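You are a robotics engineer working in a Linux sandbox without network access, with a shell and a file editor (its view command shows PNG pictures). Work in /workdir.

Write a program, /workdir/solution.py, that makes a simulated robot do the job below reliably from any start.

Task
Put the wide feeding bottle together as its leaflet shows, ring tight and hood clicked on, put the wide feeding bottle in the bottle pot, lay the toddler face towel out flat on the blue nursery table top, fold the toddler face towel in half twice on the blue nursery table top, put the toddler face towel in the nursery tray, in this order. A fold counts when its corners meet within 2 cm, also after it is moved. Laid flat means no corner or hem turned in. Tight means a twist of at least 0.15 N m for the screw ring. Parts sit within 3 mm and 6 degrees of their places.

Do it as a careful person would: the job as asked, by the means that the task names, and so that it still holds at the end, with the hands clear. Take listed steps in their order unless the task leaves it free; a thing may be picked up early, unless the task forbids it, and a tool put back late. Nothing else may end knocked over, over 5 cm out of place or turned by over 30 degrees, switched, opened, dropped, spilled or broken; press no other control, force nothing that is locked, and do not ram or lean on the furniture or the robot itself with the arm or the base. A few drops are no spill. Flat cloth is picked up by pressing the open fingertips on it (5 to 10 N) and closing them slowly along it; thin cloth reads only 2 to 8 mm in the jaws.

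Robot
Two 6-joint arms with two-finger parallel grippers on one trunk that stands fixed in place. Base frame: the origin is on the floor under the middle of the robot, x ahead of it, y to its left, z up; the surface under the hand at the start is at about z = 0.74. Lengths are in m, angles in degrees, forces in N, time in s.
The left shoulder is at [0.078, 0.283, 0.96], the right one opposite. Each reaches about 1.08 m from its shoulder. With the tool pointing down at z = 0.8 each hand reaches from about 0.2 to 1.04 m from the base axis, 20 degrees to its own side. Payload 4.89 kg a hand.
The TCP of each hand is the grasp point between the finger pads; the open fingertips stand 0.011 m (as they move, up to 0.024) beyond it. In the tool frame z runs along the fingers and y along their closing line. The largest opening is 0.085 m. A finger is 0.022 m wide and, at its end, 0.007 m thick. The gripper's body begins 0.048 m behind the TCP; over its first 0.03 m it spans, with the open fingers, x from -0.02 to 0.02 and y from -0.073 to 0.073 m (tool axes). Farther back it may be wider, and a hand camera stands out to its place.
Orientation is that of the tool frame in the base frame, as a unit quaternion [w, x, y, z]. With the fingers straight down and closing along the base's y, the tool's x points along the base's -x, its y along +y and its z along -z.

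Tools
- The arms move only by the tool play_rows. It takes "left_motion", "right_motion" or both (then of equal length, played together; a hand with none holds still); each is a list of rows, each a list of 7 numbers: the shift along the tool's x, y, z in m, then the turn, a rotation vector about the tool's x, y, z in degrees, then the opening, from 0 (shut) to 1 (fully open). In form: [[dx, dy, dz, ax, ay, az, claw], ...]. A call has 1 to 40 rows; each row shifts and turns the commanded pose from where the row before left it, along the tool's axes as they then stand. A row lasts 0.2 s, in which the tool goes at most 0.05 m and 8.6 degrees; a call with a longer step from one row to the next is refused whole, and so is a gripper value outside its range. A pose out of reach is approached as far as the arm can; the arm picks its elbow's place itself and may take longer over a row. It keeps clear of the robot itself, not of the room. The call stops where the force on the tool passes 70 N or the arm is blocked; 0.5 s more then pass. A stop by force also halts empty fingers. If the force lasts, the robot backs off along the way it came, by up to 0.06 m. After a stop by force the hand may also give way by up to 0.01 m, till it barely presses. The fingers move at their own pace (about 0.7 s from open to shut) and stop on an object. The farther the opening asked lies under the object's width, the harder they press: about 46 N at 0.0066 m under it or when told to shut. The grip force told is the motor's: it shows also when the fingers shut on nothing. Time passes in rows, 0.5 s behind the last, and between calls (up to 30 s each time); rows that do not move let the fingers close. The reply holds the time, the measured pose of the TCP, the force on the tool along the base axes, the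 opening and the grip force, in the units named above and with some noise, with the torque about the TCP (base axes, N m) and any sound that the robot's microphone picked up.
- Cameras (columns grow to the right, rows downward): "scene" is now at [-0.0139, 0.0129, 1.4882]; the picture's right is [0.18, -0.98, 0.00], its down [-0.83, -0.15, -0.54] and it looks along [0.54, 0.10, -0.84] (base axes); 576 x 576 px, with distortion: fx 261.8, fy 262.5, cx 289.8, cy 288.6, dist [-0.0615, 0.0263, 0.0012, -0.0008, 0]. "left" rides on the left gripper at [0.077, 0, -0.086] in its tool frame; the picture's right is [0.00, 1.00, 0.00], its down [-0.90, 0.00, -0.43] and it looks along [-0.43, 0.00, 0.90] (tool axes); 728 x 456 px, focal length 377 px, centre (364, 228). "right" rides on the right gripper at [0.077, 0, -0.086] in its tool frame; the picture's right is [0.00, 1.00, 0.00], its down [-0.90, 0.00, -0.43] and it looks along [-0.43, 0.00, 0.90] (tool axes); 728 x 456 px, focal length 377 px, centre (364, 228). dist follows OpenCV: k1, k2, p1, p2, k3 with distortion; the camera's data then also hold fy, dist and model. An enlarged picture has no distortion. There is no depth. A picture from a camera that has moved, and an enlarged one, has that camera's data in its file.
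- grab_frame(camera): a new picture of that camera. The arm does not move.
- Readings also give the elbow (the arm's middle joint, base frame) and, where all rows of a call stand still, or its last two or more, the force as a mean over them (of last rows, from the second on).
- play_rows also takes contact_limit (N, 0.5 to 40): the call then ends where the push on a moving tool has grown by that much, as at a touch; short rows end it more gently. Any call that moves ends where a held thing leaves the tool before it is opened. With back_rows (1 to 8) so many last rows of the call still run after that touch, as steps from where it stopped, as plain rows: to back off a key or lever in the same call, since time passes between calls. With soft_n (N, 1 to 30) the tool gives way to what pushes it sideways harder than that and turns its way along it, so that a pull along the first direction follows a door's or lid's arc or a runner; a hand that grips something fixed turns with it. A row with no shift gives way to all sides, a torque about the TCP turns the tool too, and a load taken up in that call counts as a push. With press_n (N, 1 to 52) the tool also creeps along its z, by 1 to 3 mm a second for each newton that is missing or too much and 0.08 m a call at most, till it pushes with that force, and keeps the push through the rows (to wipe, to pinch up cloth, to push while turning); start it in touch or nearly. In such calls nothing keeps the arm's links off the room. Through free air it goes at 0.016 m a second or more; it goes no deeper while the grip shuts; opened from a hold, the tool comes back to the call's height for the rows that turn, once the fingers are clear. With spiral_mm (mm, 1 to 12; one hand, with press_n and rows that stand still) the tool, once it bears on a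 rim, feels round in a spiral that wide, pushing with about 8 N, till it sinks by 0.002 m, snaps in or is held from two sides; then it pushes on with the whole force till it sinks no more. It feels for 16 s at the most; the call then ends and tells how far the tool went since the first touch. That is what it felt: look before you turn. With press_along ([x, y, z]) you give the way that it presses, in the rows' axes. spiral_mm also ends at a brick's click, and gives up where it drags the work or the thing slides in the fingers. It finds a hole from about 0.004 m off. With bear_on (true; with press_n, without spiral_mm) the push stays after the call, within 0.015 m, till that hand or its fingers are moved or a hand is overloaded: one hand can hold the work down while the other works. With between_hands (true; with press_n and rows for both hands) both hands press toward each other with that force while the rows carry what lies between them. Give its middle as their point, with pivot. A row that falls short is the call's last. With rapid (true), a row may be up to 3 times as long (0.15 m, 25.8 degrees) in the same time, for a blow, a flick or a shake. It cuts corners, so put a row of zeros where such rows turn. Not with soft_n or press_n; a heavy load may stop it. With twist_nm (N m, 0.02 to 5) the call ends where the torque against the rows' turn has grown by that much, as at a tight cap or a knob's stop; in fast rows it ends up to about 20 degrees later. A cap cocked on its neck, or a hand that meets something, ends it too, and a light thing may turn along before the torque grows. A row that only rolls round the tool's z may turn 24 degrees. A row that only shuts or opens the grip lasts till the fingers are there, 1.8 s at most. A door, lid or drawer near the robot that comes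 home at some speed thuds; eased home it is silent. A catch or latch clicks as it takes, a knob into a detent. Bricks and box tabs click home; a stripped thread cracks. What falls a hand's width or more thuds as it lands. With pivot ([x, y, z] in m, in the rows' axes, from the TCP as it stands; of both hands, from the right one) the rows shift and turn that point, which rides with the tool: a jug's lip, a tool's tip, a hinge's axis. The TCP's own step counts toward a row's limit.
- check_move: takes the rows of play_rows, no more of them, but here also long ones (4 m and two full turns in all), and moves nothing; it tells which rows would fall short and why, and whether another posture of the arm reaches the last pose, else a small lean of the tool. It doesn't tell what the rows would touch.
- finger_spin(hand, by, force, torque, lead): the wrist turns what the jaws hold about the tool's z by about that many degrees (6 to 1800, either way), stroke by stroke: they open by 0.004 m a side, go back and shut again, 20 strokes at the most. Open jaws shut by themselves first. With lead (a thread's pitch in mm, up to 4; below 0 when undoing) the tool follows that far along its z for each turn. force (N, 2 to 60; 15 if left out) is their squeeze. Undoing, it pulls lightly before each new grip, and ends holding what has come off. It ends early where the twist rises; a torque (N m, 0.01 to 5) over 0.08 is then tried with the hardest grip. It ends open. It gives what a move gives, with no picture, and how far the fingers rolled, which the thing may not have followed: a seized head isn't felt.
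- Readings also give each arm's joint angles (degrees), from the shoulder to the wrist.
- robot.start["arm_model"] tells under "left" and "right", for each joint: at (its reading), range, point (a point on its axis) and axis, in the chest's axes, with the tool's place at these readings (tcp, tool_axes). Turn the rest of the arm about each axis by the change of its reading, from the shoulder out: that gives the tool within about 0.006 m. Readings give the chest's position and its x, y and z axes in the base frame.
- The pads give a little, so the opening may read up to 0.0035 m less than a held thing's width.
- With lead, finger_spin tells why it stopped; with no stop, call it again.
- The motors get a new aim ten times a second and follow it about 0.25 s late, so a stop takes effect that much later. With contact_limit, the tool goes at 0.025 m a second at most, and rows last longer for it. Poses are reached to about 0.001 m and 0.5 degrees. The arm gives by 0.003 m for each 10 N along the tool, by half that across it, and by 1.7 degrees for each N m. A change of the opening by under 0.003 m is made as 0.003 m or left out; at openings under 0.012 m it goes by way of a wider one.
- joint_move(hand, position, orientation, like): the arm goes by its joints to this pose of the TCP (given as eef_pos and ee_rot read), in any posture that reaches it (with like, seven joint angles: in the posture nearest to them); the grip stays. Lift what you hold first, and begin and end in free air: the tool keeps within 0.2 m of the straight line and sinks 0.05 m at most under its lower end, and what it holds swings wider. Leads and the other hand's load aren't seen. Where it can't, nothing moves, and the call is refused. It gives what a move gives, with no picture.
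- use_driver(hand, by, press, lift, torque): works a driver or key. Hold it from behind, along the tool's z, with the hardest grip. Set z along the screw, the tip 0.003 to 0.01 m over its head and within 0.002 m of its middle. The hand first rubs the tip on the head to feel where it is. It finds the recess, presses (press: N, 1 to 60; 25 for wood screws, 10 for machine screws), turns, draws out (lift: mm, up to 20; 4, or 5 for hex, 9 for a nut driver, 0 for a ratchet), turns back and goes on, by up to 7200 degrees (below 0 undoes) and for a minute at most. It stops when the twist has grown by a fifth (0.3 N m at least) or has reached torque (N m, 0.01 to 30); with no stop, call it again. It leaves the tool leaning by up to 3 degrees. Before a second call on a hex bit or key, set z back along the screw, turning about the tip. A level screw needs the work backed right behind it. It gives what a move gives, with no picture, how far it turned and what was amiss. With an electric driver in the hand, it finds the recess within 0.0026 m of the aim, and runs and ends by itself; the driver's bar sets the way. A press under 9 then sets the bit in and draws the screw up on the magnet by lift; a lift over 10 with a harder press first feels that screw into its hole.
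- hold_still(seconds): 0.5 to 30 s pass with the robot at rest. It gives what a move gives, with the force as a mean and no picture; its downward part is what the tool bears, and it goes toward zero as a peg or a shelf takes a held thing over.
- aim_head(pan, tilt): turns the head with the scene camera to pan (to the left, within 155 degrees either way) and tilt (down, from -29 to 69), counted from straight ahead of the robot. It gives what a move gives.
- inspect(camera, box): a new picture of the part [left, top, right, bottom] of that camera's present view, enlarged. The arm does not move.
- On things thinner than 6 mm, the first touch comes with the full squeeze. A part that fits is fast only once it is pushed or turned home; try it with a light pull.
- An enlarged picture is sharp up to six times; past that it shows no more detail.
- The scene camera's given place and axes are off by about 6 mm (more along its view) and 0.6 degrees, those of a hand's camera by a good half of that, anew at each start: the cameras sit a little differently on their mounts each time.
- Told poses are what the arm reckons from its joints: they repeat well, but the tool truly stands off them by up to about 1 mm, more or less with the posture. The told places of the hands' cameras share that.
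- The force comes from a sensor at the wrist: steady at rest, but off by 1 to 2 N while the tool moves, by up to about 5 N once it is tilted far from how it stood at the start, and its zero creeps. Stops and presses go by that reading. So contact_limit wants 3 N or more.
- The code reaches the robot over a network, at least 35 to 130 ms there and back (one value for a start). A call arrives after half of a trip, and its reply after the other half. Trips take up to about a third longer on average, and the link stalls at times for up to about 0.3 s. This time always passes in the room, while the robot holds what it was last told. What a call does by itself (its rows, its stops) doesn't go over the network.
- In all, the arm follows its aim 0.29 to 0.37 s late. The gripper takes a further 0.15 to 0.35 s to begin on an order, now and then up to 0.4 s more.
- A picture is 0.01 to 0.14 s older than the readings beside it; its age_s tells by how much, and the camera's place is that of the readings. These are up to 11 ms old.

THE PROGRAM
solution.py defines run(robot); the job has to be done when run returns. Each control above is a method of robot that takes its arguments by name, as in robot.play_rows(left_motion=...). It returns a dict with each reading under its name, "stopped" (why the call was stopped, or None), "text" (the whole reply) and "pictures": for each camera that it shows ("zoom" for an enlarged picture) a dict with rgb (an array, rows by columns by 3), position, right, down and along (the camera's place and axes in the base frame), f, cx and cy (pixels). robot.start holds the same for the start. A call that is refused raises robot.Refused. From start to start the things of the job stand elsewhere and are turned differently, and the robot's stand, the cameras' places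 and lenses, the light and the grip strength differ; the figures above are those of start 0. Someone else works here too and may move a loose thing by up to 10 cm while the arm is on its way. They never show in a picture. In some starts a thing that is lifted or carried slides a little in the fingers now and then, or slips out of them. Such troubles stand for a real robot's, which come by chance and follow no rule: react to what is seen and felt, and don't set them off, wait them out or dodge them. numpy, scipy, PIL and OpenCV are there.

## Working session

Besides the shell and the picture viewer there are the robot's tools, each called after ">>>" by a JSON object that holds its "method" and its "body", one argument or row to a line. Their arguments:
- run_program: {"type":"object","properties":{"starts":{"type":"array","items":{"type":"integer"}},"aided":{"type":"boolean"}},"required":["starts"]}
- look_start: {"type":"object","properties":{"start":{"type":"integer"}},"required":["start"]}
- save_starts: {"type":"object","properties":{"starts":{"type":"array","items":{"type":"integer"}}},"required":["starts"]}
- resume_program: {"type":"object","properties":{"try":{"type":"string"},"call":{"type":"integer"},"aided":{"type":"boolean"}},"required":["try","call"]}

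Start 0 reads:
time: 0.0
left_eef_pos: [0.65, 0.362, 1.0948]
left_ee_rot: [0.0, 0.001, 1.0, 0.0]
left_contact_force: [0.0, 0.0, 0.0]
left_wrist_torque: [0.0, 0.0, 0.0]
left_opening: 0.0852
left_grip_force: 0.1
left_joint angles: [-7.5, 11.9, 0.0, 83.9, 95.7, 90.0, -7.5]
left_elbow: [0.148, 0.4239, 1.3761]
right_eef_pos: [0.5732, -0.1981, 1.0591]
right_ee_rot: [0.0, 0.002, 1.0, 0.0]
right_contact_force: [0.0, 0.0, 0.0]
right_wrist_torque: [0.0, 0.0, 0.0]
right_opening: 0.0852
right_grip_force: 0.0
right_joint angles: [9.5, 8.0, 0.0, 93.7, 101.7, 90.0, 9.7]
right_elbow: [0.117, -0.4028, 1.3811]
chest position: [0.0001, -0.0001, 0.9599]
chest axes: [[1.0, -0.0002, 0.0], [0.0002, 1.0, 0.0], [0.0, 0.0, 1.0]]
head pan, tilt: [10.2, 57.0]
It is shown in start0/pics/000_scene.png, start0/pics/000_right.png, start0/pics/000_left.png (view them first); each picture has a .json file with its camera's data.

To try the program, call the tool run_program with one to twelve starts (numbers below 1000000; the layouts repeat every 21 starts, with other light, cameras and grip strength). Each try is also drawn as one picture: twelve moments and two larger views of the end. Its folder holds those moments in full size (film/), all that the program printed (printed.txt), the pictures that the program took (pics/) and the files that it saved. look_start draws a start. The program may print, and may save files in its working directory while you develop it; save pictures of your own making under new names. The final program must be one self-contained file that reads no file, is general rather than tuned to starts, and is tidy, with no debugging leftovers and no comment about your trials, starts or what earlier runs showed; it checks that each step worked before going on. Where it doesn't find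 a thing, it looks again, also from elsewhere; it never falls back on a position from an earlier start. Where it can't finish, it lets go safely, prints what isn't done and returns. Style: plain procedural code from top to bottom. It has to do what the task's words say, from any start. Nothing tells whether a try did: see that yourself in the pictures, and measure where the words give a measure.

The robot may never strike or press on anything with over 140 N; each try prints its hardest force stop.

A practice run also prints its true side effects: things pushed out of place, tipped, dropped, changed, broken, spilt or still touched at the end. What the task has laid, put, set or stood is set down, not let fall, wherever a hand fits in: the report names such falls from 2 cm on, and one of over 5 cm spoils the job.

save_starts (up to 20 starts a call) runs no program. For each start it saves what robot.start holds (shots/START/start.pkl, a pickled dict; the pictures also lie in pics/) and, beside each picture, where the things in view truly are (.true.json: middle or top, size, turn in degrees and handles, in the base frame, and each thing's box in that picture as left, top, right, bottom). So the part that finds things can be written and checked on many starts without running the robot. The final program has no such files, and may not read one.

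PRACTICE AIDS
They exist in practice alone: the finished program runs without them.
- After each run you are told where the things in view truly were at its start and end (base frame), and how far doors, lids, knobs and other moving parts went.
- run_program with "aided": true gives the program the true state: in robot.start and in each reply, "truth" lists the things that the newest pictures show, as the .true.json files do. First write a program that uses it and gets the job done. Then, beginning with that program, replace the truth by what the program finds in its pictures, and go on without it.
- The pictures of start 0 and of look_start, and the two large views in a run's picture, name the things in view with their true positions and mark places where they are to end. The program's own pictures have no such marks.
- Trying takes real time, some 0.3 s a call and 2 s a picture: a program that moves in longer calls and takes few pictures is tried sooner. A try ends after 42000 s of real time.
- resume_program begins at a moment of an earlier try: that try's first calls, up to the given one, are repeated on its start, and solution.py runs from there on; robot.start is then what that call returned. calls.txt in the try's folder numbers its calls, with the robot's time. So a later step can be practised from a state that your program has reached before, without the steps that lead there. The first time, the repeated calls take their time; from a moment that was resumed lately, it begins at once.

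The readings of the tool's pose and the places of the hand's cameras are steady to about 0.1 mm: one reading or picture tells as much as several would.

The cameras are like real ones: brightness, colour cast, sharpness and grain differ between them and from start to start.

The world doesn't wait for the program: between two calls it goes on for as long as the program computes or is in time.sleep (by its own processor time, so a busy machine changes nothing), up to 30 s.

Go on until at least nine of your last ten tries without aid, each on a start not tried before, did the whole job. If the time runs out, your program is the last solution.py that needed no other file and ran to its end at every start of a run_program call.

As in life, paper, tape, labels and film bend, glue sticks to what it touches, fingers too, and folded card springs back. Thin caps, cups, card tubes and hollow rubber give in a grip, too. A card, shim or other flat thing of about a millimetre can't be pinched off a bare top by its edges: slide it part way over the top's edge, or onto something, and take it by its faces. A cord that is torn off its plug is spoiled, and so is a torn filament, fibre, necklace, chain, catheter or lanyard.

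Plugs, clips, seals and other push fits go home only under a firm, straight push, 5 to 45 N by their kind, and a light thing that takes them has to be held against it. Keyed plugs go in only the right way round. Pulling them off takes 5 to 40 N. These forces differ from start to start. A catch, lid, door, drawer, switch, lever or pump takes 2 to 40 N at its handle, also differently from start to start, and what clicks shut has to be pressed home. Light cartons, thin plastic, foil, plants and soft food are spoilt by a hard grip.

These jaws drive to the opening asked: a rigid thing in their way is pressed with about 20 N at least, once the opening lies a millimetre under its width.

```bash
cd /workdir; ls -laR . | head -50; cat start0/pics/*.json; nproc; free -g; python3 -c "import cv2,scipy,numpy;print(cv2.__version__,scipy.__version__,numpy.__version__)"; python3 --version
```

```text
.:
total 16
drwxr-xr-x  4 agent agent 4096 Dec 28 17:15 .
drwxr-xr-x 22 root  root  4096 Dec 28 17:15 ..
drwxr-xr-x  2 agent agent 4096 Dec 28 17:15 pics
drwxr-xr-x  3 agent agent 4096 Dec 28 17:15 start0

./pics:
total 8
drwxr-xr-x 2 agent agent 4096 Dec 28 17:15 .
drwxr-xr-x 4 agent agent 4096 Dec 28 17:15 ..

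./start0:
total 12
drwxr-xr-x 3 agent agent 4096 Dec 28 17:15 .
drwxr-xr-x 4 agent agent 4096 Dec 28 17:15 ..
drwxr-xr-x 2 agent agent 4096 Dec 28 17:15 pics

./start0/pics:
total 1312
drwxr-xr-x 2 agent agent   4096 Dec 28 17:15 .
drwxr-xr-x 3 agent agent   4096 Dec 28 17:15 ..
-rw-r--r-- 1 agent agent    195 Jan  1  1970 000_left.json
-rw-r--r-- 1 agent agent 481450 Jan  1  1970 000_left.png
-rw-r--r-- 1 agent agent    195 Jan  1  1970 000_right.json
-rw-r--r-- 1 agent agent 420383 Jan  1  1970 000_right.png
-rw-r--r-- 1 agent agent    278 Jan  1  1970 000_scene.json
-rw-r--r-- 1 agent agent 416251 Jan  1  1970 000_scene.png
{"position": [0.5737, 0.3627, 1.1809], "right": [0.0008, 1.0, 0.0004], "down": [0.9034, -0.0009, 0.4288], "along": [0.4288, 0.0001, -0.9034], "f": 376.9, "cx": 364.0, "cy": 228.0, "age_s": 0.039}{"position": [0.4962, -0.1973, 1.1443], "right": [0.0023, 1.0, 0.0008], "down": [0.9037, -0.0025, 0.428], "along": [0.428, -0.0002, -0.9038], "f": 376.9, "cx": 364.0, "cy": 228.0, "age_s": 0.041}{"position": [-0.0139, 0.0129, 1.4882], "right": [0.1763, -0.9843, 0.0], "down": [-0.8255, -0.1479, -0.5447], "along": [0.5362, 0.0961, -0.8386], "f": 261.8, "cx": 289.8, "cy": 288.6, "fy": 262.5, "dist": [-0.0615, 0.0263, 0.0012, -0.0008, 0], "model": "radial", "age_s": 0.033}2
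               total        used        free      shared  buff/cache   available
Mem:               3           0           3           0           0           3
Swap:              0           0           0
4.12.0 1.16.1 2.3.5
Python 3.13.15
```

View /workdir/start0/pics/000_scene.png

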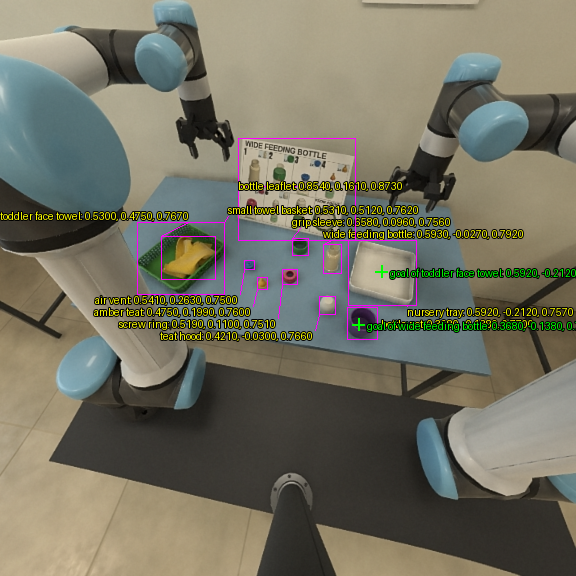

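View /workdir/start0/pics/000_right.png

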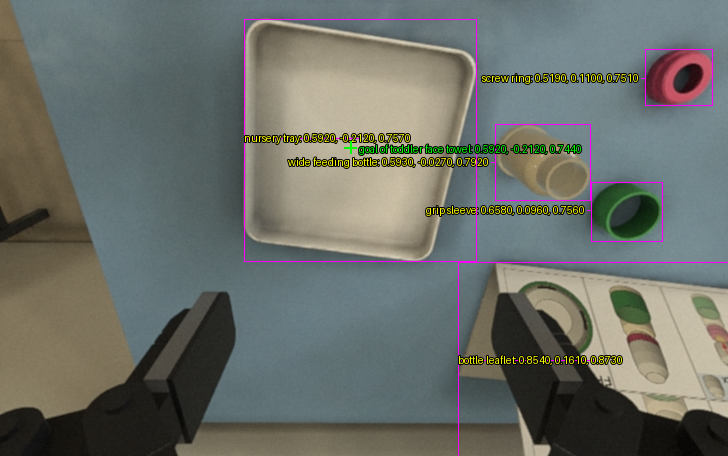

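View /workdir/start0/pics/000_left.png

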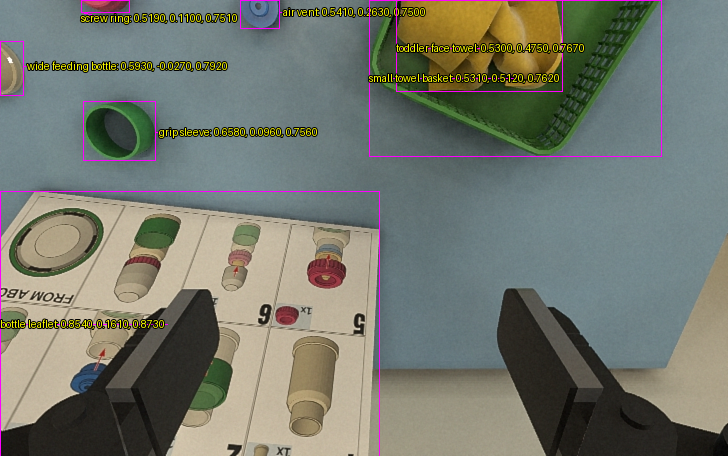

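>>> {"method": "save_starts", "body": {
  "starts": [0,1,2,3,4,5,6,7,8,9,10,11,12,13,14,15,16,17,18,19]
}}

```text
shots/0: start.pkl, pics/000_scene.true.json, pics/000_right.true.json, pics/000_left.true.json
shots/1: start.pkl, pics/000_scene.true.json, pics/000_right.true.json, pics/000_left.true.json
shots/2: start.pkl, pics/000_scene.true.json, pics/000_right.true.json, pics/000_left.true.json
shots/3: start.pkl, pics/000_scene.true.json, pics/000_right.true.json, pics/000_left.true.json
shots/4: start.pkl, pics/000_scene.true.json, pics/000_right.true.json, pics/000_left.true.json
shots/5: start.pkl, pics/000_scene.true.json, pics/000_right.true.json, pics/000_left.true.json
shots/6: start.pkl, pics/000_scene.true.json, pics/000_right.true.json, pics/000_left.true.json
shots/7: start.pkl, pics/000_scene.true.json, pics/000_right.true.json, pics/000_left.true.json
shots/8: start.pkl, pics/000_scene.true.json, pics/000_right.true.json, pics/000_left.true.json
shots/9: start.pkl, pics/000_scene.true.json, pics/000_right.true.json, pics/000_left.true.json
shots/10: start.pkl, pics/000_scene.true.json, pics/000_right.true.json, pics/000_left.true.json
shots/11: start.pkl, pics/000_scene.true.json, pics/000_right.true.json, pics/000_left.true.json
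shots/12: start.pkl, pics/000_scene.true.json, pics/000_right.true.json, pics/000_left.true.json
shots/13: start.pkl, pics/000_scene.true.json, pics/000_right.true.json, pics/000_left.true.json
shots/14: start.pkl, pics/000_scene.true.json, pics/000_right.true.json, pics/000_left.true.json
shots/15: start.pkl, pics/000_scene.true.json, pics/000_right.true.json, pics/000_left.true.json
shots/16: start.pkl, pics/000_scene.true.json, pics/000_right.true.json, pics/000_left.true.json
shots/17: start.pkl, pics/000_scene.true.json, pics/000_right.true.json, pics/000_left.true.json
shots/18: start.pkl, pics/000_scene.true.json, pics/000_right.true.json, pics/000_left.true.json
shots/19: start.pkl, pics/000_scene.true.json, pics/000_right.true.json, pics/000_left.true.json
```

>>> {"method": "save_starts", "body": {
  "starts": [20,21,22,23,24,25,42,43]
}}

```text
shots/20: start.pkl, pics/000_scene.true.json, pics/000_right.true.json, pics/000_left.true.json
shots/21: start.pkl, pics/000_scene.true.json, pics/000_right.true.json, pics/000_left.true.json
shots/22: start.pkl, pics/000_scene.true.json, pics/000_right.true.json, pics/000_left.true.json
shots/23: start.pkl, pics/000_scene.true.json, pics/000_right.true.json, pics/000_left.true.json
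shots/24: start.pkl, pics/000_scene.true.json, pics/000_right.true.json, pics/000_left.true.json
shots/25: start.pkl, pics/000_scene.true.json, pics/000_right.true.json, pics/000_left.true.json
shots/42: start.pkl, pics/000_scene.true.json, pics/000_right.true.json, pics/000_left.true.json
shots/43: start.pkl, pics/000_scene.true.json, pics/000_right.true.json, pics/000_left.true.json
```

```bash
cd /workdir; ls shots/0 shots/0/pics; cat shots/0/pics/000_scene.true.json; echo; python3 -c "
import pickle
d=pickle.load(open('shots/0/start.pkl','rb'))
for k,v in d.items():
    if k=='pictures':
        for c,p in v.items():
            print(c,{a:(b if a!='rgb' else b.shape) for a,b in p.items()})
    else: print(k,':',v)
"
```

```text
shots/0:
pics
start.pkl

shots/0/pics:
000_left.json
000_left.png
000_left.true.json
000_right.json
000_right.png
000_right.true.json
000_scene.json
000_scene.png
000_scene.true.json
{"time_s": 0.0, "things": [{"name": "wide feeding bottle", "centre": [0.593, -0.027, 0.792], "size": [0.056, 0.056, 0.105], "yaw": 84.0, "tilt": 0, "foot_top_z": [0.74, 0.845], "box": [323, 244, 341, 273]}, {"name": "grip sleeve", "centre": [0.658, 0.096, 0.756], "size": [0.059, 0.059, 0.032], "yaw": 127.0, "tilt": 0, "foot_top_z": [0.74, 0.772], "box": [292, 238, 308, 255]}, {"name": "air vent", "centre": [0.541, 0.263, 0.75], "size": [0.036, 0.036, 0.021], "yaw": -76.0, "tilt": 0, "foot_top_z": [0.74, 0.761], "box": [244, 260, 254, 269]}, {"name": "amber teat", "centre": [0.475, 0.199, 0.76], "size": [0.036, 0.036, 0.04], "yaw": 114.0, "tilt": 0, "foot_top_z": [0.74, 0.779], "box": [257, 277, 267, 289]}, {"name": "screw ring", "centre": [0.519, 0.11, 0.751], "size": [0.051, 0.051, 0.022], "yaw": -159.0, "tilt": 0, "foot_top_z": [0.74, 0.762], "box": [282, 269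, 297, 284]}, {"name": "teat hood", "centre": [0.421, -0.03, 0.766], "size": [0.051, 0.051, 0.052], "yaw": 76.0, "tilt": 0, "foot_top_z": [0.74, 0.791], "box": [319, 296, 335, 314]}, {"name": "bottle pot", "top": [0.368, -0.138, 0.744], "size": [0.053, 0.053], "yaw": -108.0}, {"name": "toddler face towel", "centre": [0.53, 0.475, 0.767], "corners": [[0.611, 0.541, 0.774], [0.464, 0.573, 0.747], [0.459, 0.437, 0.769], [0.62, 0.433, 0.747]], "top_z": 0.803, "own_corners": [[0.61, 0.503, 0.776], [0.62, 0.433, 0.747], [0.601, 0.451, 0.76], [0.464, 0.573, 0.747]], "lies_open": 0.26, "box": [161, 236, 215, 279]}, {"name": "blue nursery table top", "top": [0.655, 0.15, 0.74], "size": [1.34, 0.73], "yaw": -90.0}, {"name": "nursery tray", "top": [0.592, -0.212, 0.744], "size": [0.204, 0.214], "yaw": -98.0}, {"name": "nursery tray", "centre": [0.592, -0.212, 0.757], "size": [0.21, 0.22, 0.035], "yaw": -98.0, "tilt": 0, "foot_top_z": [0.74, 0.775], "box": [348, 240, 416, 305]}, {"name": "bottle pot", "centre": [0.368, -0.138, 0.77], "size": [0.08, 0.08, 0.06], "yaw": -108.0, "tilt": 0, "foot_top_z": [0.74, 0.8], "box": [347, 307, 377, 339]}, {"name": "bottle leaflet", "centre": [0.854, 0.161, 0.873], "size": [0.42, 0.193, 0.265], "yaw": -97.0, "tilt": 0, "foot_top_z": [0.74, 1.005], "box": [238, 138, 355, 240]}, {"name": "small towel basket", "centre": [0.531, 0.512, 0.762], "size": [0.22, 0.25, 0.045], "yaw": -113.0, "tilt": 0, "foot_top_z": [0.74, 0.785], "box": [137, 222, 224, 294]}]}
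stopped : None
text : time: 0.0
left_eef_pos: [0.65, 0.362, 1.0948]
left_ee_rot: [0.0, 0.001, 1.0, 0.0]
left_contact_force: [0.0, 0.0, 0.0]
left_wrist_torque: [0.0, 0.0, 0.0]
left_opening: 0.0852
left_grip_force: 0.1
left_joint angles: [-7.5, 11.9, 0.0, 83.9, 95.7, 90.0, -7.5]
left_elbow: [0.148, 0.4239, 1.3761]
right_eef_pos: [0.5732, -0.1981, 1.0591]
right_ee_rot: [0.0, 0.002, 1.0, 0.0]
right_contact_force: [0.0, 0.0, 0.0]
right_wrist_torque: [0.0, 0.0, 0.0]
right_opening: 0.0852
right_grip_force: 0.0
right_joint angles: [9.5, 8.0, 0.0, 93.7, 101.7, 90.0, 9.7]
right_elbow: [0.117, -0.4028, 1.3811]
chest position: [0.0001, -0.0001, 0.9599]
chest axes: [[1.0, -0.0002, 0.0], [0.0002, 1.0, 0.0], [0.0, 0.0, 1.0]]
head pan, tilt: [10.2, 57.0]
time : 0.0
left_eef_pos : [0.65, 0.362, 1.0948]
left_ee_rot : [0.0, 0.001, 1.0, 0.0]
left_contact_force : [0.0, 0.0, 0.0]
left_wrist_torque : [0.0, 0.0, 0.0]
left_opening : 0.0852
left_grip_force : 0.1
left_joint angles : [-7.5, 11.9, 0.0, 83.9, 95.7, 90.0, -7.5]
left_elbow : [0.148, 0.4239, 1.3761]
right_eef_pos : [0.5732, -0.1981, 1.0591]
right_ee_rot : [0.0, 0.002, 1.0, 0.0]
right_contact_force : [0.0, 0.0, 0.0]
right_wrist_torque : [0.0, 0.0, 0.0]
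right_opening : 0.0852
right_grip_force : 0.0
right_joint angles : [9.5, 8.0, 0.0, 93.7, 101.7, 90.0, 9.7]
right_elbow : [0.117, -0.4028, 1.3811]
chest position : [0.0001, -0.0001, 0.9599]
chest axes : [[1.0, -0.0002, 0.0], [0.0002, 1.0, 0.0], [0.0, 0.0, 1.0]]
head pan, tilt : [10.2, 57.0]
scene {'position': array([-0.0139,  0.0129,  1.4882]), 'right': array([ 0.1763, -0.9843,  0.    ]), 'down': array([-0.8255, -0.1479, -0.5447]), 'along': array([ 0.5362,  0.0961, -0.8386]), 'f': 261.8, 'cx': 289.8, 'cy': 288.6, 'fy': 262.5, 'dist': array([-0.0615,  0.0263,  0.0012, -0.0008,  0.    ]), 'model': 'radial', 'age_s': 0.033, 'rgb': (576, 576, 3)}
right {'position': array([ 0.4962, -0.1973,  1.1443]), 'right': array([2.3e-03, 1.0e+00, 8.0e-04]), 'down': array([ 0.9037, -0.0025,  0.428 ]), 'along': array([ 4.280e-01, -2.000e-04, -9.038e-01]), 'f': 376.9, 'cx': 364.0, 'cy': 228.0, 'age_s': 0.041, 'rgb': (456, 728, 3)}
left {'position': array([0.5737, 0.3627, 1.1809]), 'right': array([8.e-04, 1.e+00, 4.e-04]), 'down': array([ 9.034e-01, -9.000e-04,  4.288e-01]), 'along': array([ 4.288e-01,  1.000e-04, -9.034e-01]), 'f': 376.9, 'cx': 364.0, 'cy': 228.0, 'age_s': 0.039, 'rgb': (456, 728, 3)}
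arm_model : {'left': {'at': [-7.45, 11.87, 0.0, 83.86, 95.72, 90.01, -7.5], 'range': [[-170.0, 170.0], [-95.0, 112.0], [0.0, 0.0], [2.0, 164.0], [-66.0, 273.0], [-170.0, 170.0], [-175.0, 175.0]], 'point': [[0.06, 0.42, 0.0], [0.0779, 0.2832, 0.0], [0.0779, 0.2832, 0.0], [0.1476, 0.4244, 0.4159], [0.5343, 0.475, 0.3768], [0.5508, 0.3491, 0.3768], [0.65, 0.3621, 0.2768]], 'axis': [[0.0, 0.0, -1.0], [-0.1297, 0.9916, 0.0], [0.0, 0.0, 0.0], [-0.1297, 0.9916, 0.0], [0.1297, -0.9916, 0.0], [0.9916, 0.1297, -0.0001], [0.0001, -0.0002, 1.0]], 'slides': [False, False, False, False, False, False, False], 'tcp': [0.6499, 0.3621, 0.1347], 'tool_axes': [[-1.0, 0.0008, 0.0001], [0.0008, 1.0, 0.0002], [-0.0001, 0.0002, -1.0]]}, 'right': {'at': [9.53, 7.99, 0.0, 93.74, 101.68, 89.96, 9.67], 'range': [[-170.0, 170.0], [-95.0, 112.0], [0.0, 0.0], [2.0, 164.0], [-66.0, 273.0], [-170.0, 170.0], [-175.0, 175.0]], 'point': [[0.06, -0.42, 0.0], [0.0372, -0.2839, 0.0], [0.0372, -0.2839, 0.0], [0.1171, -0.4033, 0.4209], [0.4956, -0.3398, 0.3412], [0.4746, -0.2145, 0.3412], [0.5731, -0.1979, 0.2411]], 'axis': [[0.0, 0.0, 1.0], [-0.1655, 0.9862, 0.0], [0.0, 0.0, 0.0], [-0.1655, 0.9862, 0.0], [0.1655, -0.9862, 0.0], [-0.9862, -0.1655, 0.0007], [-0.0009, 0.0006, -1.0]], 'slides': [False, False, False, False, False, False, False], 'tcp': [0.573, -0.1978, 0.0991], 'tool_axes': [[-1.0, 0.0024, 0.0009], [0.0024, 1.0, 0.0006], [-0.0009, 0.0006, -1.0]]}}
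```

```bash
cd /workdir; cat > summ.py <<'E'
import json,pickle,sys
for s in list(range(26))+[42,43]:
    d=pickle.load(open(f'shots/{s}/start.pkl','rb'))
    th={}
    for c in ('scene','left','right'):
        for t in json.load(open(f'shots/{s}/pics/000_{c}.true.json'))['things']:
            th[(t['name'],'top' in t)]=t
    print('== start',s,'L',d['left_eef_pos'],'R',d['right_eef_pos'],'head',d['head pan, tilt'],'cam',d['pictures']['scene']['position'],'chest',d['chest position'])
    for (n,tp),t in th.items():
        if 'corners' in t: print('   ',n,t['centre'],t['top_z'],t['lies_open'])
        else: print('   ',n,t.get('centre',t.get('top')),t['size'],t['yaw'],t.get('tilt'),t.get('foot_top_z'))
E
python3 summ.py | head -230
```

```text
== start 0 L [0.65, 0.362, 1.0948] R [0.5732, -0.1981, 1.0591] head [10.2, 57.0] cam [-0.0139  0.0129  1.4882] chest [0.0001, -0.0001, 0.9599]
    wide feeding bottle [0.593, -0.027, 0.792] [0.056, 0.056, 0.105] 84.0 0 [0.74, 0.845]
    grip sleeve [0.658, 0.096, 0.756] [0.059, 0.059, 0.032] 127.0 0 [0.74, 0.772]
    air vent [0.541, 0.263, 0.75] [0.036, 0.036, 0.021] -76.0 0 [0.74, 0.761]
    amber teat [0.475, 0.199, 0.76] [0.036, 0.036, 0.04] 114.0 0 [0.74, 0.779]
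    screw ring [0.519, 0.11, 0.751] [0.051, 0.051, 0.022] -159.0 0 [0.74, 0.762]
    teat hood [0.421, -0.03, 0.766] [0.051, 0.051, 0.052] 76.0 0 [0.74, 0.791]
    bottle pot [0.368, -0.138, 0.744] [0.053, 0.053] -108.0 None None
    toddler face towel [0.53, 0.475, 0.767] 0.803 0.26
    blue nursery table top [0.655, 0.15, 0.74] [1.34, 0.73] -90.0 None None
    nursery tray [0.592, -0.212, 0.744] [0.204, 0.214] -98.0 None None
    nursery tray [0.592, -0.212, 0.757] [0.21, 0.22, 0.035] -98.0 0 [0.74, 0.775]
    bottle pot [0.368, -0.138, 0.77] [0.08, 0.08, 0.06] -108.0 0 [0.74, 0.8]
    bottle leaflet [0.854, 0.161, 0.873] [0.42, 0.193, 0.265] -97.0 0 [0.74, 1.005]
    small towel basket [0.531, 0.512, 0.762] [0.22, 0.25, 0.045] -113.0 0 [0.74, 0.785]
== start 1 L [0.5246, 0.3086, 1.0631] R [0.5222, -0.2007, 1.0782] head [7.4, 50.1] cam [-0.006   0.0103  1.4975] chest [-0.0, -0.0002, 0.9601]
    wide feeding bottle [0.489, 0.093, 0.792] [0.056, 0.056, 0.105] 76.0 0 [0.74, 0.845]
    grip sleeve [0.626, 0.142, 0.756] [0.059, 0.059, 0.032] -25.0 0 [0.74, 0.772]
    air vent [0.569, 0.227, 0.75] [0.036, 0.036, 0.021] -62.0 0 [0.74, 0.761]
    amber teat [0.733, 0.19, 0.76] [0.036, 0.036, 0.04] -52.0 0 [0.74, 0.779]
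    screw ring [0.614, -0.062, 0.751] [0.051, 0.051, 0.022] -107.0 0 [0.74, 0.762]
    teat hood [0.722, 0.048, 0.766] [0.051, 0.051, 0.052] 111.0 0 [0.74, 0.791]
    bottle pot [0.479, -0.108, 0.744] [0.053, 0.053] -80.0 None None
    toddler face towel [0.628, 0.425, 0.766] 0.803 0.26
    blue nursery table top [0.755, 0.1, 0.74] [1.34, 0.73] -90.0 None None
    nursery tray [0.69, -0.267, 0.744] [0.204, 0.214] -79.0 None None
    bottle pot [0.479, -0.108, 0.77] [0.08, 0.08, 0.06] -80.0 0 [0.74, 0.8]
    small towel basket [0.653, 0.452, 0.762] [0.22, 0.25, 0.045] -91.0 0 [0.74, 0.785]
    nursery tray [0.69, -0.267, 0.757] [0.21, 0.22, 0.035] -79.0 0 [0.74, 0.775]
== start 2 L [0.5033, 0.2466, 1.1188] R [0.7181, -0.3458, 1.0188] head [1.8, 48.7] cam [-0.004   0.0027  1.4995] chest [0.0001, 0.0, 0.96]
    wide feeding bottle [0.646, 0.046, 0.792] [0.056, 0.056, 0.105] -44.0 0 [0.74, 0.845]
    grip sleeve [0.506, 0.075, 0.756] [0.059, 0.059, 0.032] -85.0 0 [0.74, 0.772]
    air vent [0.402, 0.088, 0.75] [0.036, 0.036, 0.021] 92.0 0 [0.74, 0.761]
    amber teat [0.693, 0.165, 0.76] [0.036, 0.036, 0.04] 177.0 0 [0.74, 0.779]
    screw ring [0.544, -0.103, 0.751] [0.051, 0.051, 0.022] -147.0 0 [0.74, 0.762]
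    teat hood [0.642, -0.125, 0.766] [0.051, 0.051, 0.052] -94.0 0 [0.74, 0.791]
    toddler face towel [0.579, 0.373, 0.765] 0.795 0.28
    blue nursery table top [0.705, 0.05, 0.74] [1.34, 0.73] -90.0 None None
    nursery tray [0.712, -0.334, 0.744] [0.204, 0.214] -96.0 None None
    nursery tray [0.712, -0.334, 0.757] [0.21, 0.22, 0.035] -96.0 0 [0.74, 0.775]
    bottle pot [0.499, -0.339, 0.77] [0.08, 0.08, 0.06] -77.0 0 [0.74, 0.8]
    small towel basket [0.562, 0.406, 0.762] [0.22, 0.25, 0.045] -119.0 0 [0.74, 0.785]
== start 3 L [0.539, 0.1547, 1.0608] R [0.5779, -0.2756, 1.083] head [-1.2, 53.3] cam [-0.0087 -0.0016  1.4931] chest [-0.0001, 0.0001, 0.9599]
    wide feeding bottle [0.548, -0.04, 0.792] [0.056, 0.056, 0.105] -22.0 0 [0.74, 0.845]
    grip sleeve [0.379, 0.013, 0.756] [0.059, 0.059, 0.032] -171.0 0 [0.74, 0.772]
    air vent [0.401, 0.107, 0.75] [0.036, 0.036, 0.021] 40.0 0 [0.74, 0.761]
    amber teat [0.636, -0.035, 0.76] [0.036, 0.036, 0.04] -139.0 0 [0.74, 0.779]
    screw ring [0.634, 0.053, 0.751] [0.051, 0.051, 0.022] -6.0 0 [0.74, 0.762]
    teat hood [0.358, -0.114, 0.766] [0.051, 0.051, 0.052] -170.0 0 [0.74, 0.791]
    bottle pot [0.35, -0.272, 0.744] [0.053, 0.053] -108.0 None None
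    toddler face towel [0.528, 0.325, 0.766] 0.804 0.26
    blue nursery table top [0.655, 0.0, 0.74] [1.34, 0.73] -90.0 None None
    nursery tray [0.56, -0.245, 0.744] [0.204, 0.214] -87.0 None None
    nursery tray [0.56, -0.245, 0.757] [0.21, 0.22, 0.035] -87.0 0 [0.74, 0.775]
    small towel basket [0.551, 0.349, 0.762] [0.22, 0.25, 0.045] -91.0 0 [0.74, 0.785]
    bottle pot [0.35, -0.272, 0.77] [0.08, 0.08, 0.06] -108.0 0 [0.74, 0.8]
    bottle leaflet [0.809, -0.04, 0.873] [0.42, 0.193, 0.265] -90.0 0 [0.74, 1.005]
== start 4 L [0.6131, 0.3511, 1.07] R [0.5956, -0.2042, 1.0495] head [2.4, 52.5] cam [-0.0079  0.0033  1.4942] chest [-0.0, -0.0002, 0.96]
    wide feeding bottle [0.639, 0.11, 0.792] [0.056, 0.056, 0.105] -15.0 0 [0.74, 0.845]
    grip sleeve [0.539, -0.026, 0.756] [0.059, 0.059, 0.032] 35.0 0 [0.74, 0.772]
    air vent [0.58, 0.186, 0.75] [0.036, 0.036, 0.021] -144.0 0 [0.74, 0.761]
    amber teat [0.774, 0.07, 0.76] [0.036, 0.036, 0.04] 114.0 0 [0.74, 0.779]
    screw ring [0.643, -0.003, 0.751] [0.051, 0.051, 0.022] 153.0 0 [0.74, 0.762]
    teat hood [0.757, -0.114, 0.766] [0.051, 0.051, 0.052] -74.0 0 [0.74, 0.791]
    toddler face towel [0.629, 0.373, 0.765] 0.792 0.28
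    blue nursery table top [0.755, 0.05, 0.74] [1.34, 0.73] -90.0 None None
    nursery tray [0.689, -0.291, 0.744] [0.204, 0.214] -91.0 None None
    bottle pot [0.465, -0.193, 0.77] [0.08, 0.08, 0.06] -113.0 0 [0.74, 0.8]
    small towel basket [0.622, 0.36, 0.762] [0.22, 0.25, 0.045] -81.0 0 [0.74, 0.785]
    nursery tray [0.689, -0.291, 0.757] [0.21, 0.22, 0.035] -91.0 0 [0.74, 0.775]
== start 5 L [0.5409, 0.1472, 1.0542] R [0.6564, -0.2389, 1.0469] head [4.2, 49.0] cam [-0.0045  0.006   1.4991] chest [-0.0002, 0.0, 0.9602]
    wide feeding bottle [0.658, -0.07, 0.792] [0.056, 0.056, 0.105] 60.0 0 [0.74, 0.845]
    grip sleeve [0.765, 0.011, 0.756] [0.059, 0.059, 0.032] 133.0 0 [0.74, 0.772]
    air vent [0.563, -0.094, 0.75] [0.036, 0.036, 0.021] 3.0 0 [0.74, 0.761]
    amber teat [0.581, 0.085, 0.76] [0.036, 0.036, 0.04] 42.0 0 [0.74, 0.779]
    screw ring [0.49, 0.04, 0.751] [0.051, 0.051, 0.022] -124.0 0 [0.74, 0.762]
    teat hood [0.654, 0.238, 0.766] [0.051, 0.051, 0.052] -56.0 0 [0.74, 0.791]
    toddler face towel [0.636, 0.378, 0.77] 0.813 0.23
    blue nursery table top [0.755, 0.05, 0.74] [1.34, 0.73] -90.0 None None
    nursery tray [0.642, -0.265, 0.744] [0.204, 0.214] -89.0 None None
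    nursery tray [0.642, -0.265, 0.757] [0.21, 0.22, 0.035] -89.0 0 [0.74, 0.775]
    bottle pot [0.461, -0.298, 0.77] [0.08, 0.08, 0.06] -68.0 0 [0.74, 0.8]
    small towel basket [0.69, 0.411, 0.762] [0.22, 0.25, 0.045] -89.0 0 [0.74, 0.785]
    bottle leaflet [0.959, -0.014, 0.873] [0.42, 0.193, 0.265] -79.0 0 [0.74, 1.005]
== start 6 L [0.5988, 0.3078, 1.086] R [0.5819, -0.1379, 1.0773] head [8.0, 54.6] cam [-0.0108  0.0106  1.4914] chest [-0.0002, -0.0, 0.9601]
    wide feeding bottle [0.609, 0.069, 0.792] [0.056, 0.056, 0.105] 103.0 0 [0.74, 0.845]
    grip sleeve [0.435, 0.153, 0.756] [0.059, 0.059, 0.032] -90.0 0 [0.74, 0.772]
    air vent [0.571, 0.185, 0.75] [0.036, 0.036, 0.021] 9.0 0 [0.74, 0.761]
    amber teat [0.512, -0.062, 0.76] [0.036, 0.036, 0.04] -162.0 0 [0.74, 0.779]
    screw ring [0.354, 0.049, 0.751] [0.051, 0.051, 0.022] -8.0 0 [0.74, 0.762]
    teat hood [0.494, 0.069, 0.766] [0.051, 0.051, 0.052] 174.0 0 [0.74, 0.791]
    bottle pot [0.369, -0.248, 0.744] [0.053, 0.053] -110.0 None None
    toddler face towel [0.529, 0.426, 0.767] 0.804 0.26
    blue nursery table top [0.655, 0.1, 0.74] [1.34, 0.73] -90.0 None None
    nursery tray [0.583, -0.267, 0.744] [0.204, 0.214] -88.0 None None
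    nursery tray [0.583, -0.267, 0.757] [0.21, 0.22, 0.035] -88.0 0 [0.74, 0.775]
    small towel basket [0.539, 0.457, 0.762] [0.22, 0.25, 0.045] -93.0 0 [0.74, 0.785]
    bottle pot [0.369, -0.248, 0.77] [0.08, 0.08, 0.06] -110.0 0 [0.74, 0.8]
    bottle leaflet [0.848, 0.052, 0.873] [0.42, 0.193, 0.265] -83.0 0 [0.74, 1.005]
== start 7 L [0.5317, 0.1761, 1.1054] R [0.6795, -0.4256, 1.0321] head [1.3, 54.5] cam [-0.0099  0.0018  1.4915] chest [0.0002, -0.0001, 0.96]
    wide feeding bottle [0.579, -0.139, 0.792] [0.056, 0.056, 0.105] 69.0 0 [0.74, 0.845]
    grip sleeve [0.663, -0.11, 0.756] [0.059, 0.059, 0.032] 1.0 0 [0.74, 0.772]
    air vent [0.819, -0.039, 0.75] [0.036, 0.036, 0.021] 159.0 0 [0.74, 0.761]
    amber teat [0.68, 0.145, 0.76] [0.036, 0.036, 0.04] -166.0 0 [0.74, 0.779]
    screw ring [0.609, 0.038, 0.751] [0.051, 0.051, 0.022] -44.0 0 [0.74, 0.762]
    teat hood [0.76, -0.115, 0.766] [0.051, 0.051, 0.052] 153.0 0 [0.74, 0.791]
    bottle pot [0.471, -0.097, 0.744] [0.053, 0.053] -41.0 None None
    toddler face towel [0.635, 0.322, 0.773] 0.818 0.24
    blue nursery table top [0.755, 0.0, 0.74] [1.34, 0.73] -90.0 None None
    nursery tray [0.77, -0.372, 0.744] [0.204, 0.214] -95.0 None None
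    nursery tray [0.77, -0.372, 0.757] [0.21, 0.22, 0.035] -95.0 0 [0.74, 0.775]
    small towel basket [0.714, 0.306, 0.762] [0.22, 0.25, 0.045] -88.0 0 [0.74, 0.785]
    bottle pot [0.471, -0.097, 0.77] [0.08, 0.08, 0.06] -41.0 0 [0.74, 0.8]
== start 8 L [0.6043, 0.2628, 1.0267] R [0.5706, -0.1681, 1.0915] head [2.2, 49.1] cam [-0.0043  0.0031  1.4989] chest [0.0001, 0.0002, 0.96]
    wide feeding bottle [0.543, 0.072, 0.792] [0.056, 0.056, 0.105] 172.0 0 [0.74, 0.845]
    grip sleeve [0.535, 0.202, 0.756] [0.059, 0.059, 0.032] -88.0 0 [0.74, 0.772]
    air vent [0.629, -0.064, 0.75] [0.036, 0.036, 0.021] 132.0 0 [0.74, 0.761]
    amber teat [0.702, 0.065, 0.76] [0.036, 0.036, 0.04] 142.0 0 [0.74, 0.779]
    screw ring [0.353, -0.065, 0.751] [0.051, 0.051, 0.022] -99.0 0 [0.74, 0.762]
    teat hood [0.458, -0.095, 0.766] [0.051, 0.051, 0.052] 140.0 0 [0.74, 0.791]
    bottle pot [0.388, 0.022, 0.744] [0.053, 0.053] 93.0 None None
    toddler face towel [0.529, 0.373, 0.765] 0.793 0.28
    blue nursery table top [0.655, 0.05, 0.74] [1.34, 0.73] -90.0 None None
    nursery tray [0.545, -0.301, 0.744] [0.204, 0.214] -77.0 None None
    small towel basket [0.534, 0.396, 0.762] [0.22, 0.25, 0.045] -68.0 0 [0.74, 0.785]
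    bottle leaflet [0.855, 0.1, 0.873] [0.42, 0.193, 0.265] -94.0 0 [0.74, 1.005]
    nursery tray [0.545, -0.301, 0.757] [0.21, 0.22, 0.035] -77.0 0 [0.74, 0.775]
    bottle pot [0.388, 0.022, 0.77] [0.08, 0.08, 0.06] 93.0 0 [0.74, 0.8]
== start 9 L [0.6236, 0.4249, 1.0577] R [0.5543, -0.0834, 1.0545] head [11.0, 52.3] cam [-0.009   0.015   1.4945] chest [-0.0001, -0.0001, 0.9599]
    wide feeding bottle [0.691, -0.013, 0.792] [0.056, 0.056, 0.105] 44.0 0 [0.74, 0.845]
    grip sleeve [0.457, 0.244, 0.756] [0.059, 0.059, 0.032] -104.0 0 [0.74, 0.772]
    air vent [0.654, 0.157, 0.75] [0.036, 0.036, 0.021] -111.0 0 [0.74, 0.761]
    amber teat [0.397, -0.01, 0.76] [0.036, 0.036, 0.04] 16.0 0 [0.74, 0.779]
    screw ring [0.574, 0.181, 0.751] [0.051, 0.051, 0.022] -174.0 0 [0.74, 0.762]
    teat hood [0.571, -0.018, 0.766] [0.051, 0.051, 0.052] 88.0 0 [0.74, 0.791]
    bottle pot [0.427, 0.091, 0.744] [0.053, 0.053] 123.0 None None
    toddler face towel [0.529, 0.474, 0.767] 0.806 0.27
    blue nursery table top [0.655, 0.15, 0.74] [1.34, 0.73] -90.0 None None
    nursery tray [0.538, -0.214, 0.744] [0.204, 0.214] -74.0 None None
    small towel basket [0.554, 0.516, 0.762] [0.22, 0.25, 0.045] -71.0 0 [0.74, 0.785]
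    nursery tray [0.538, -0.214, 0.757] [0.21, 0.22, 0.035] -74.0 0 [0.74, 0.775]
    bottle pot [0.427, 0.091, 0.77] [0.08, 0.08, 0.06] 123.0 0 [0.74, 0.8]
    bottle leaflet [0.855, 0.197, 0.873] [0.42, 0.193, 0.265] -90.0 0 [0.74, 1.005]
== start 10 L [0.6209, 0.2565, 1.1014] R [0.5606, -0.2343, 1.0598] head [-0.4, 56.6] cam [-1.2400e-02 -5.0000e-04  1.4887e+00] chest [0.0001, -0.0001, 0.9601]
    wide feeding bottle [0.656, -0.112, 0.792] [0.056, 0.056, 0.105] -36.0 0 [0.74, 0.845]
    grip sleeve [0.52, 0.034, 0.756] [0.059, 0.059, 0.032] 27.0 0 [0.74, 0.772]
    air vent [0.719, 0.075, 0.75] [0.036, 0.036, 0.021] -171.0 0 [0.74, 0.761]
    amber teat [0.747, -0.076, 0.76] [0.036, 0.036, 0.04] -148.0 0 [0.74, 0.779]
    screw ring [0.605, 0.132, 0.751] [0.051, 0.051, 0.022] -178.0 0 [0.74, 0.762]
    teat hood [0.625, 0.048, 0.766] [0.051, 0.051, 0.052] -12.0 0 [0.74, 0.791]
    bottle pot [0.45, -0.262, 0.744] [0.053, 0.053] -92.0 None None
    toddler face towel [0.633, 0.335, 0.775] 0.82 0.23
    blue nursery table top [0.755, 0.0, 0.74] [1.34, 0.73] -90.0 None None
    nursery tray [0.647, -0.371, 0.744] [0.204, 0.214] -85.0 None None
    bottle pot [0.45, -0.262, 0.77] [0.08, 0.08, 0.06] -92.0 0 [0.74, 0.8]
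    nursery tray [0.647, -0.371, 0.757] [0.21, 0.22, 0.035] -85.0 0 [0.74, 0.775]
    small towel basket [0.693, 0.383, 0.762] [0.22, 0.25, 0.045] -91.0 0 [0.74, 0.785]
== start 11 L [0.5221, 0.2036, 1.0203] R [0.5774, -0.3052, 1.0941] head [-0.3, 50.3] cam [-5.6000e-03 -4.0000e-04  1.4972e+00] chest [0.0, -0.0, 0.96]
    wide feeding bottle [0.347, -0.123, 0.792] [0.056, 0.056, 0.105] -6.0 0 [0.74, 0.845]
    grip sleeve [0.487, 0.125, 0.756] [0.059, 0.059, 0.032] 92.0 0 [0.74, 0.772]
    air vent [0.603, -0.005, 0.75] [0.036, 0.036, 0.021] 161.0 0 [0.74, 0.761]
    amber teat [0.478, -0.174, 0.76] [0.036, 0.036, 0.04] 97.0 0 [0.74, 0.779]
    screw ring [0.504, -0.09, 0.751] [0.051, 0.051, 0.022] 96.0 0 [0.74, 0.762]
    teat hood [0.619, -0.101, 0.766] [0.051, 0.051, 0.052] 62.0 0 [0.74, 0.791]
    bottle pot [0.406, 0.032, 0.744] [0.053, 0.053] 100.0 None None
    toddler face towel [0.531, 0.325, 0.766] 0.804 0.26
    blue nursery table top [0.655, 0.0, 0.74] [1.34, 0.73] -90.0 None None
    nursery tray [0.487, -0.363, 0.744] [0.204, 0.214] -88.0 None None
    small towel basket [0.55, 0.355, 0.762] [0.22, 0.25, 0.045] -120.0 0 [0.74, 0.785]
    bottle pot [0.406, 0.032, 0.77] [0.08, 0.08, 0.06] 100.0 0 [0.74, 0.8]
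    nursery tray [0.487, -0.363, 0.757] [0.21, 0.22, 0.035] -88.0 0 [0.74, 0.775]
    bottle leaflet [0.826, -0.108, 0.873] [0.42, 0.193, 0.265] -106.0 0 [0.74, 1.005]
== start 12 L [0.6203, 0.2044, 1.0949] R [0.6103, -0.1866, 1.0332] head [3.7, 53.9] cam [-0.0095  0.0049  1.4923] chest [0.0001, 0.0001, 0.96]
    wide feeding bottle [0.637, 0.082, 0.792] [0.056, 0.056, 0.105] 146.0 0 [0.74, 0.845]
    grip sleeve [0.377, 0.135, 0.756] [0.059, 0.059, 0.032] -151.0 0 [0.74, 0.772]
    air vent [0.541, 0.054, 0.75] [0.036, 0.036, 0.021] -79.0 0 [0.74, 0.761]
    amber teat [0.489, 0.176, 0.76] [0.036, 0.036, 0.04] 0.0 0 [0.74, 0.779]
    screw ring [0.597, -0.063, 0.751] [0.051, 0.051, 0.022] -86.0 0 [0.74, 0.762]
    teat hood [0.438, 0.039, 0.766] [0.051, 0.051, 0.052] 151.0 0 [0.74, 0.791]
    toddler face towel [0.529, 0.371, 0.765] 0.792 0.28
    blue nursery table top [0.655, 0.05, 0.74] [1.34, 0.73] -90.0 None None
    nursery tray [0.635, -0.308, 0.744] [0.204, 0.214] -68.0 None None
    nursery tray [0.635, -0.308, 0.757] [0.21, 0.22, 0.035] -68.0 0 [0.74, 0.775]
    bottle pot [0.408, -0.268, 0.77] [0.08, 0.08, 0.06] -104.0 0 [0.74, 0.8]
    bottle leaflet [0.858, 0.074, 0.873] [0.42, 0.193, 0.265] -78.0 0 [0.74, 1.005]
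    small towel basket [0.53, 0.356, 0.762] [0.22, 0.25, 0.045] -77.0 0 [0.74, 0.785]
== start 13 L [0.5862, 0.453, 1.1054] R [0.5497, -0.1085, 1.0923] head [12.6, 54.0] cam [-0.0112  0.0166  1.4921] chest [0.0, -0.0001, 0.9599]
    wide feeding bottle [0.59, 0.302, 0.792] [0.056, 0.056, 0.105] -22.0 0 [0.74, 0.845]
    grip sleeve [0.383, 0.132, 0.756] [0.059, 0.059, 0.032] -32.0 0 [0.74, 0.772]
    air vent [0.571, 0.199, 0.75] [0.036, 0.036, 0.021] 162.0 0 [0.74, 0.761]
    amber teat [0.515, 0.082, 0.76] [0.036, 0.036, 0.04] -68.0 0 [0.74, 0.779]
    screw ring [0.617, 0.083, 0.751] [0.051, 0.051, 0.022] 99.0 0 [0.74, 0.762]
    teat hood [0.283, 0.066, 0.766] [0.051, 0.051, 0.052] -74.0 0 [0.74, 0.791]
    bottle pot [0.297, -0.122, 0.744] [0.053, 0.053] -78.0 None None
    toddler face towel [0.48, 0.478, 0.769] 0.819 0.25
    blue nursery table top [0.605, 0.15, 0.74] [1.34, 0.73] -90.0 None None
    nursery tray [0.595, -0.189, 0.744] [0.204, 0.214] -79.0 None None
    nursery tray [0.595, -0.189, 0.757] [0.21, 0.22, 0.035] -79.0 0 [0.74, 0.775]
    small towel basket [0.482, 0.52, 0.762] [0.22, 0.25, 0.045] -99.0 0 [0.74, 0.785]
    bottle pot [0.297, -0.122, 0.77] [0.08, 0.08, 0.06] -78.0 0 [0.74, 0.8]
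    bottle leaflet [0.804, 0.209, 0.873] [0.42, 0.193, 0.265] -81.0 0 [0.74, 1.005]
== start 14 L [0.5698, 0.3436, 1.0916] R [0.6528, -0.2481, 1.0764] head [7.5, 43.1] cam [3.0000e-04 1.1400e-02 1.5077e+00] chest [-0.0, 0.0001, 0.96]
    wide feeding bottle [0.635, 0.16, 0.792] [0.056, 0.056, 0.105] 1.0 0 [0.74, 0.845]
    grip sleeve [0.534, 0.243, 0.756] [0.059, 0.059, 0.032] -49.0 0 [0.74, 0.772]
    air vent [0.595, -0.034, 0.75] [0.036, 0.036, 0.021] -176.0 0 [0.74, 0.761]
    amber teat [0.648, 0.032, 0.76] [0.036, 0.036, 0.04] 26.0 0 [0.74, 0.779]
    screw ring [0.732, 0.01, 0.751] [0.051, 0.051, 0.022] 92.0 0 [0.74, 0.762]
    teat hood [0.762, 0.144, 0.766] [0.051, 0.051, 0.052] 52.0 0 [0.74, 0.791]
    bottle pot [0.49, 0.029, 0.744] [0.053, 0.053] 54.0 None None
    toddler face towel [0.627, 0.429, 0.767] 0.809 0.26
    blue nursery table top [0.755, 0.1, 0.74] [1.34, 0.73] -90.0 None None
    nursery tray [0.657, -0.246, 0.744] [0.204, 0.214] -87.0 None None
    nursery tray [0.657, -0.246, 0.757] [0.21, 0.22, 0.035] -87.0 0 [0.74, 0.775]
    small towel basket [0.629, 0.462, 0.762] [0.22, 0.25, 0.045] -69.0 0 [0.74, 0.785]
    bottle pot [0.49, 0.029, 0.77] [0.08, 0.08, 0.06] 54.0 0 [0.74, 0.8]
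== start 15 L [0.6161, 0.3309, 1.1172] R [0.6072, -0.2194, 1.0376] head [8.8, 56.3] cam [-0.0129  0.0114  1.4891] chest [0.0001, -0.0001, 0.9601]
    wide feeding bottle [0.427, 0.046, 0.792] [0.056, 0.056, 0.105] 98.0 0 [0.74, 0.845]
    grip sleeve [0.71, 0.185, 0.756] [0.059, 0.059, 0.032] -36.0 0 [0.74, 0.772]
    air vent [0.622, 0.129, 0.75] [0.036, 0.036, 0.021] -121.0 0 [0.74, 0.761]
    amber teat [0.545, 0.011, 0.76] [0.036, 0.036, 0.04] 124.0 0 [0.74, 0.779]
    screw ring [0.629, 0.003, 0.751] [0.051, 0.051, 0.022] 110.0 0 [0.74, 0.762]
    teat hood [0.725, -0.02, 0.766] [0.051, 0.051, 0.052] 66.0 0 [0.74, 0.791]
    toddler face towel [0.58, 0.422, 0.765] 0.791 0.27
    blue nursery table top [0.705, 0.1, 0.74] [1.34, 0.73] -90.0 None None
    nursery tray [0.635, -0.233, 0.744] [0.204, 0.214] -88.0 None None
    nursery tray [0.635, -0.233, 0.757] [0.21, 0.22, 0.035] -88.0 0 [0.74, 0.775]
    bottle pot [0.441, -0.247, 0.77] [0.08, 0.08, 0.06] -63.0 0 [0.74, 0.8]
    small towel basket [0.617, 0.412, 0.762] [0.22, 0.25, 0.045] -88.0 0 [0.74, 0.785]
== start 16 L [0.5438, 0.1366, 1.0903] R [0.6076, -0.3939, 1.0719] head [-0.1, 53.2] cam [-8.6000e-03 -2.0000e-04  1.4932e+00] chest [0.0001, 0.0, 0.96]
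    wide feeding bottle [0.572, -0.169, 0.792] [0.056, 0.056, 0.105] -120.0 0 [0.74, 0.845]Traceback (most recent call last):
  File "/workdir/summ.py", line 11, in <module>
    else: print('   ',n,t.get('centre',t.get('top')),t['size'],t['yaw'],t.get('tilt'),t.get('foot_top_z'))
          ~~~~~^^^^^^^^^^^^^^^^^^^^^^^^^^^^^^^^^^^^^^^^^^^^^^^^^^^^^^^^^^^^^^^^^^^^^^^^^^^^^^^^^^^^^^^^^^^
BrokenPipeError: [Errno 32] Broken pipe
```

```bash
cd /workdir; python3 -c "
import pickle,numpy as np,cv2
from PIL import Image
for g,ss in enumerate([range(0,6),range(6,12),range(12,18),range(18,24)]):
    ims=[]
    for s in ss:
        d=pickle.load(open(f'shots/{s}/start.pkl','rb'))
        im=d['pictures']['scene']['rgb'][90:420,60:520]
        im=cv2.resize(im,None,fx=1.7,fy=1.7,interpolation=cv2.INTER_CUBIC).copy()
        cv2.putText(im,str(s),(5,25),0,1,(255,0,0),2)
        ims.append(im)
    Image.fromarray(np.vstack([np.hstack(ims[i:i+2]) for i in (0,2,4)])).save(f'pics/sheet{g}.png')
"
```

```text
(no output)
```

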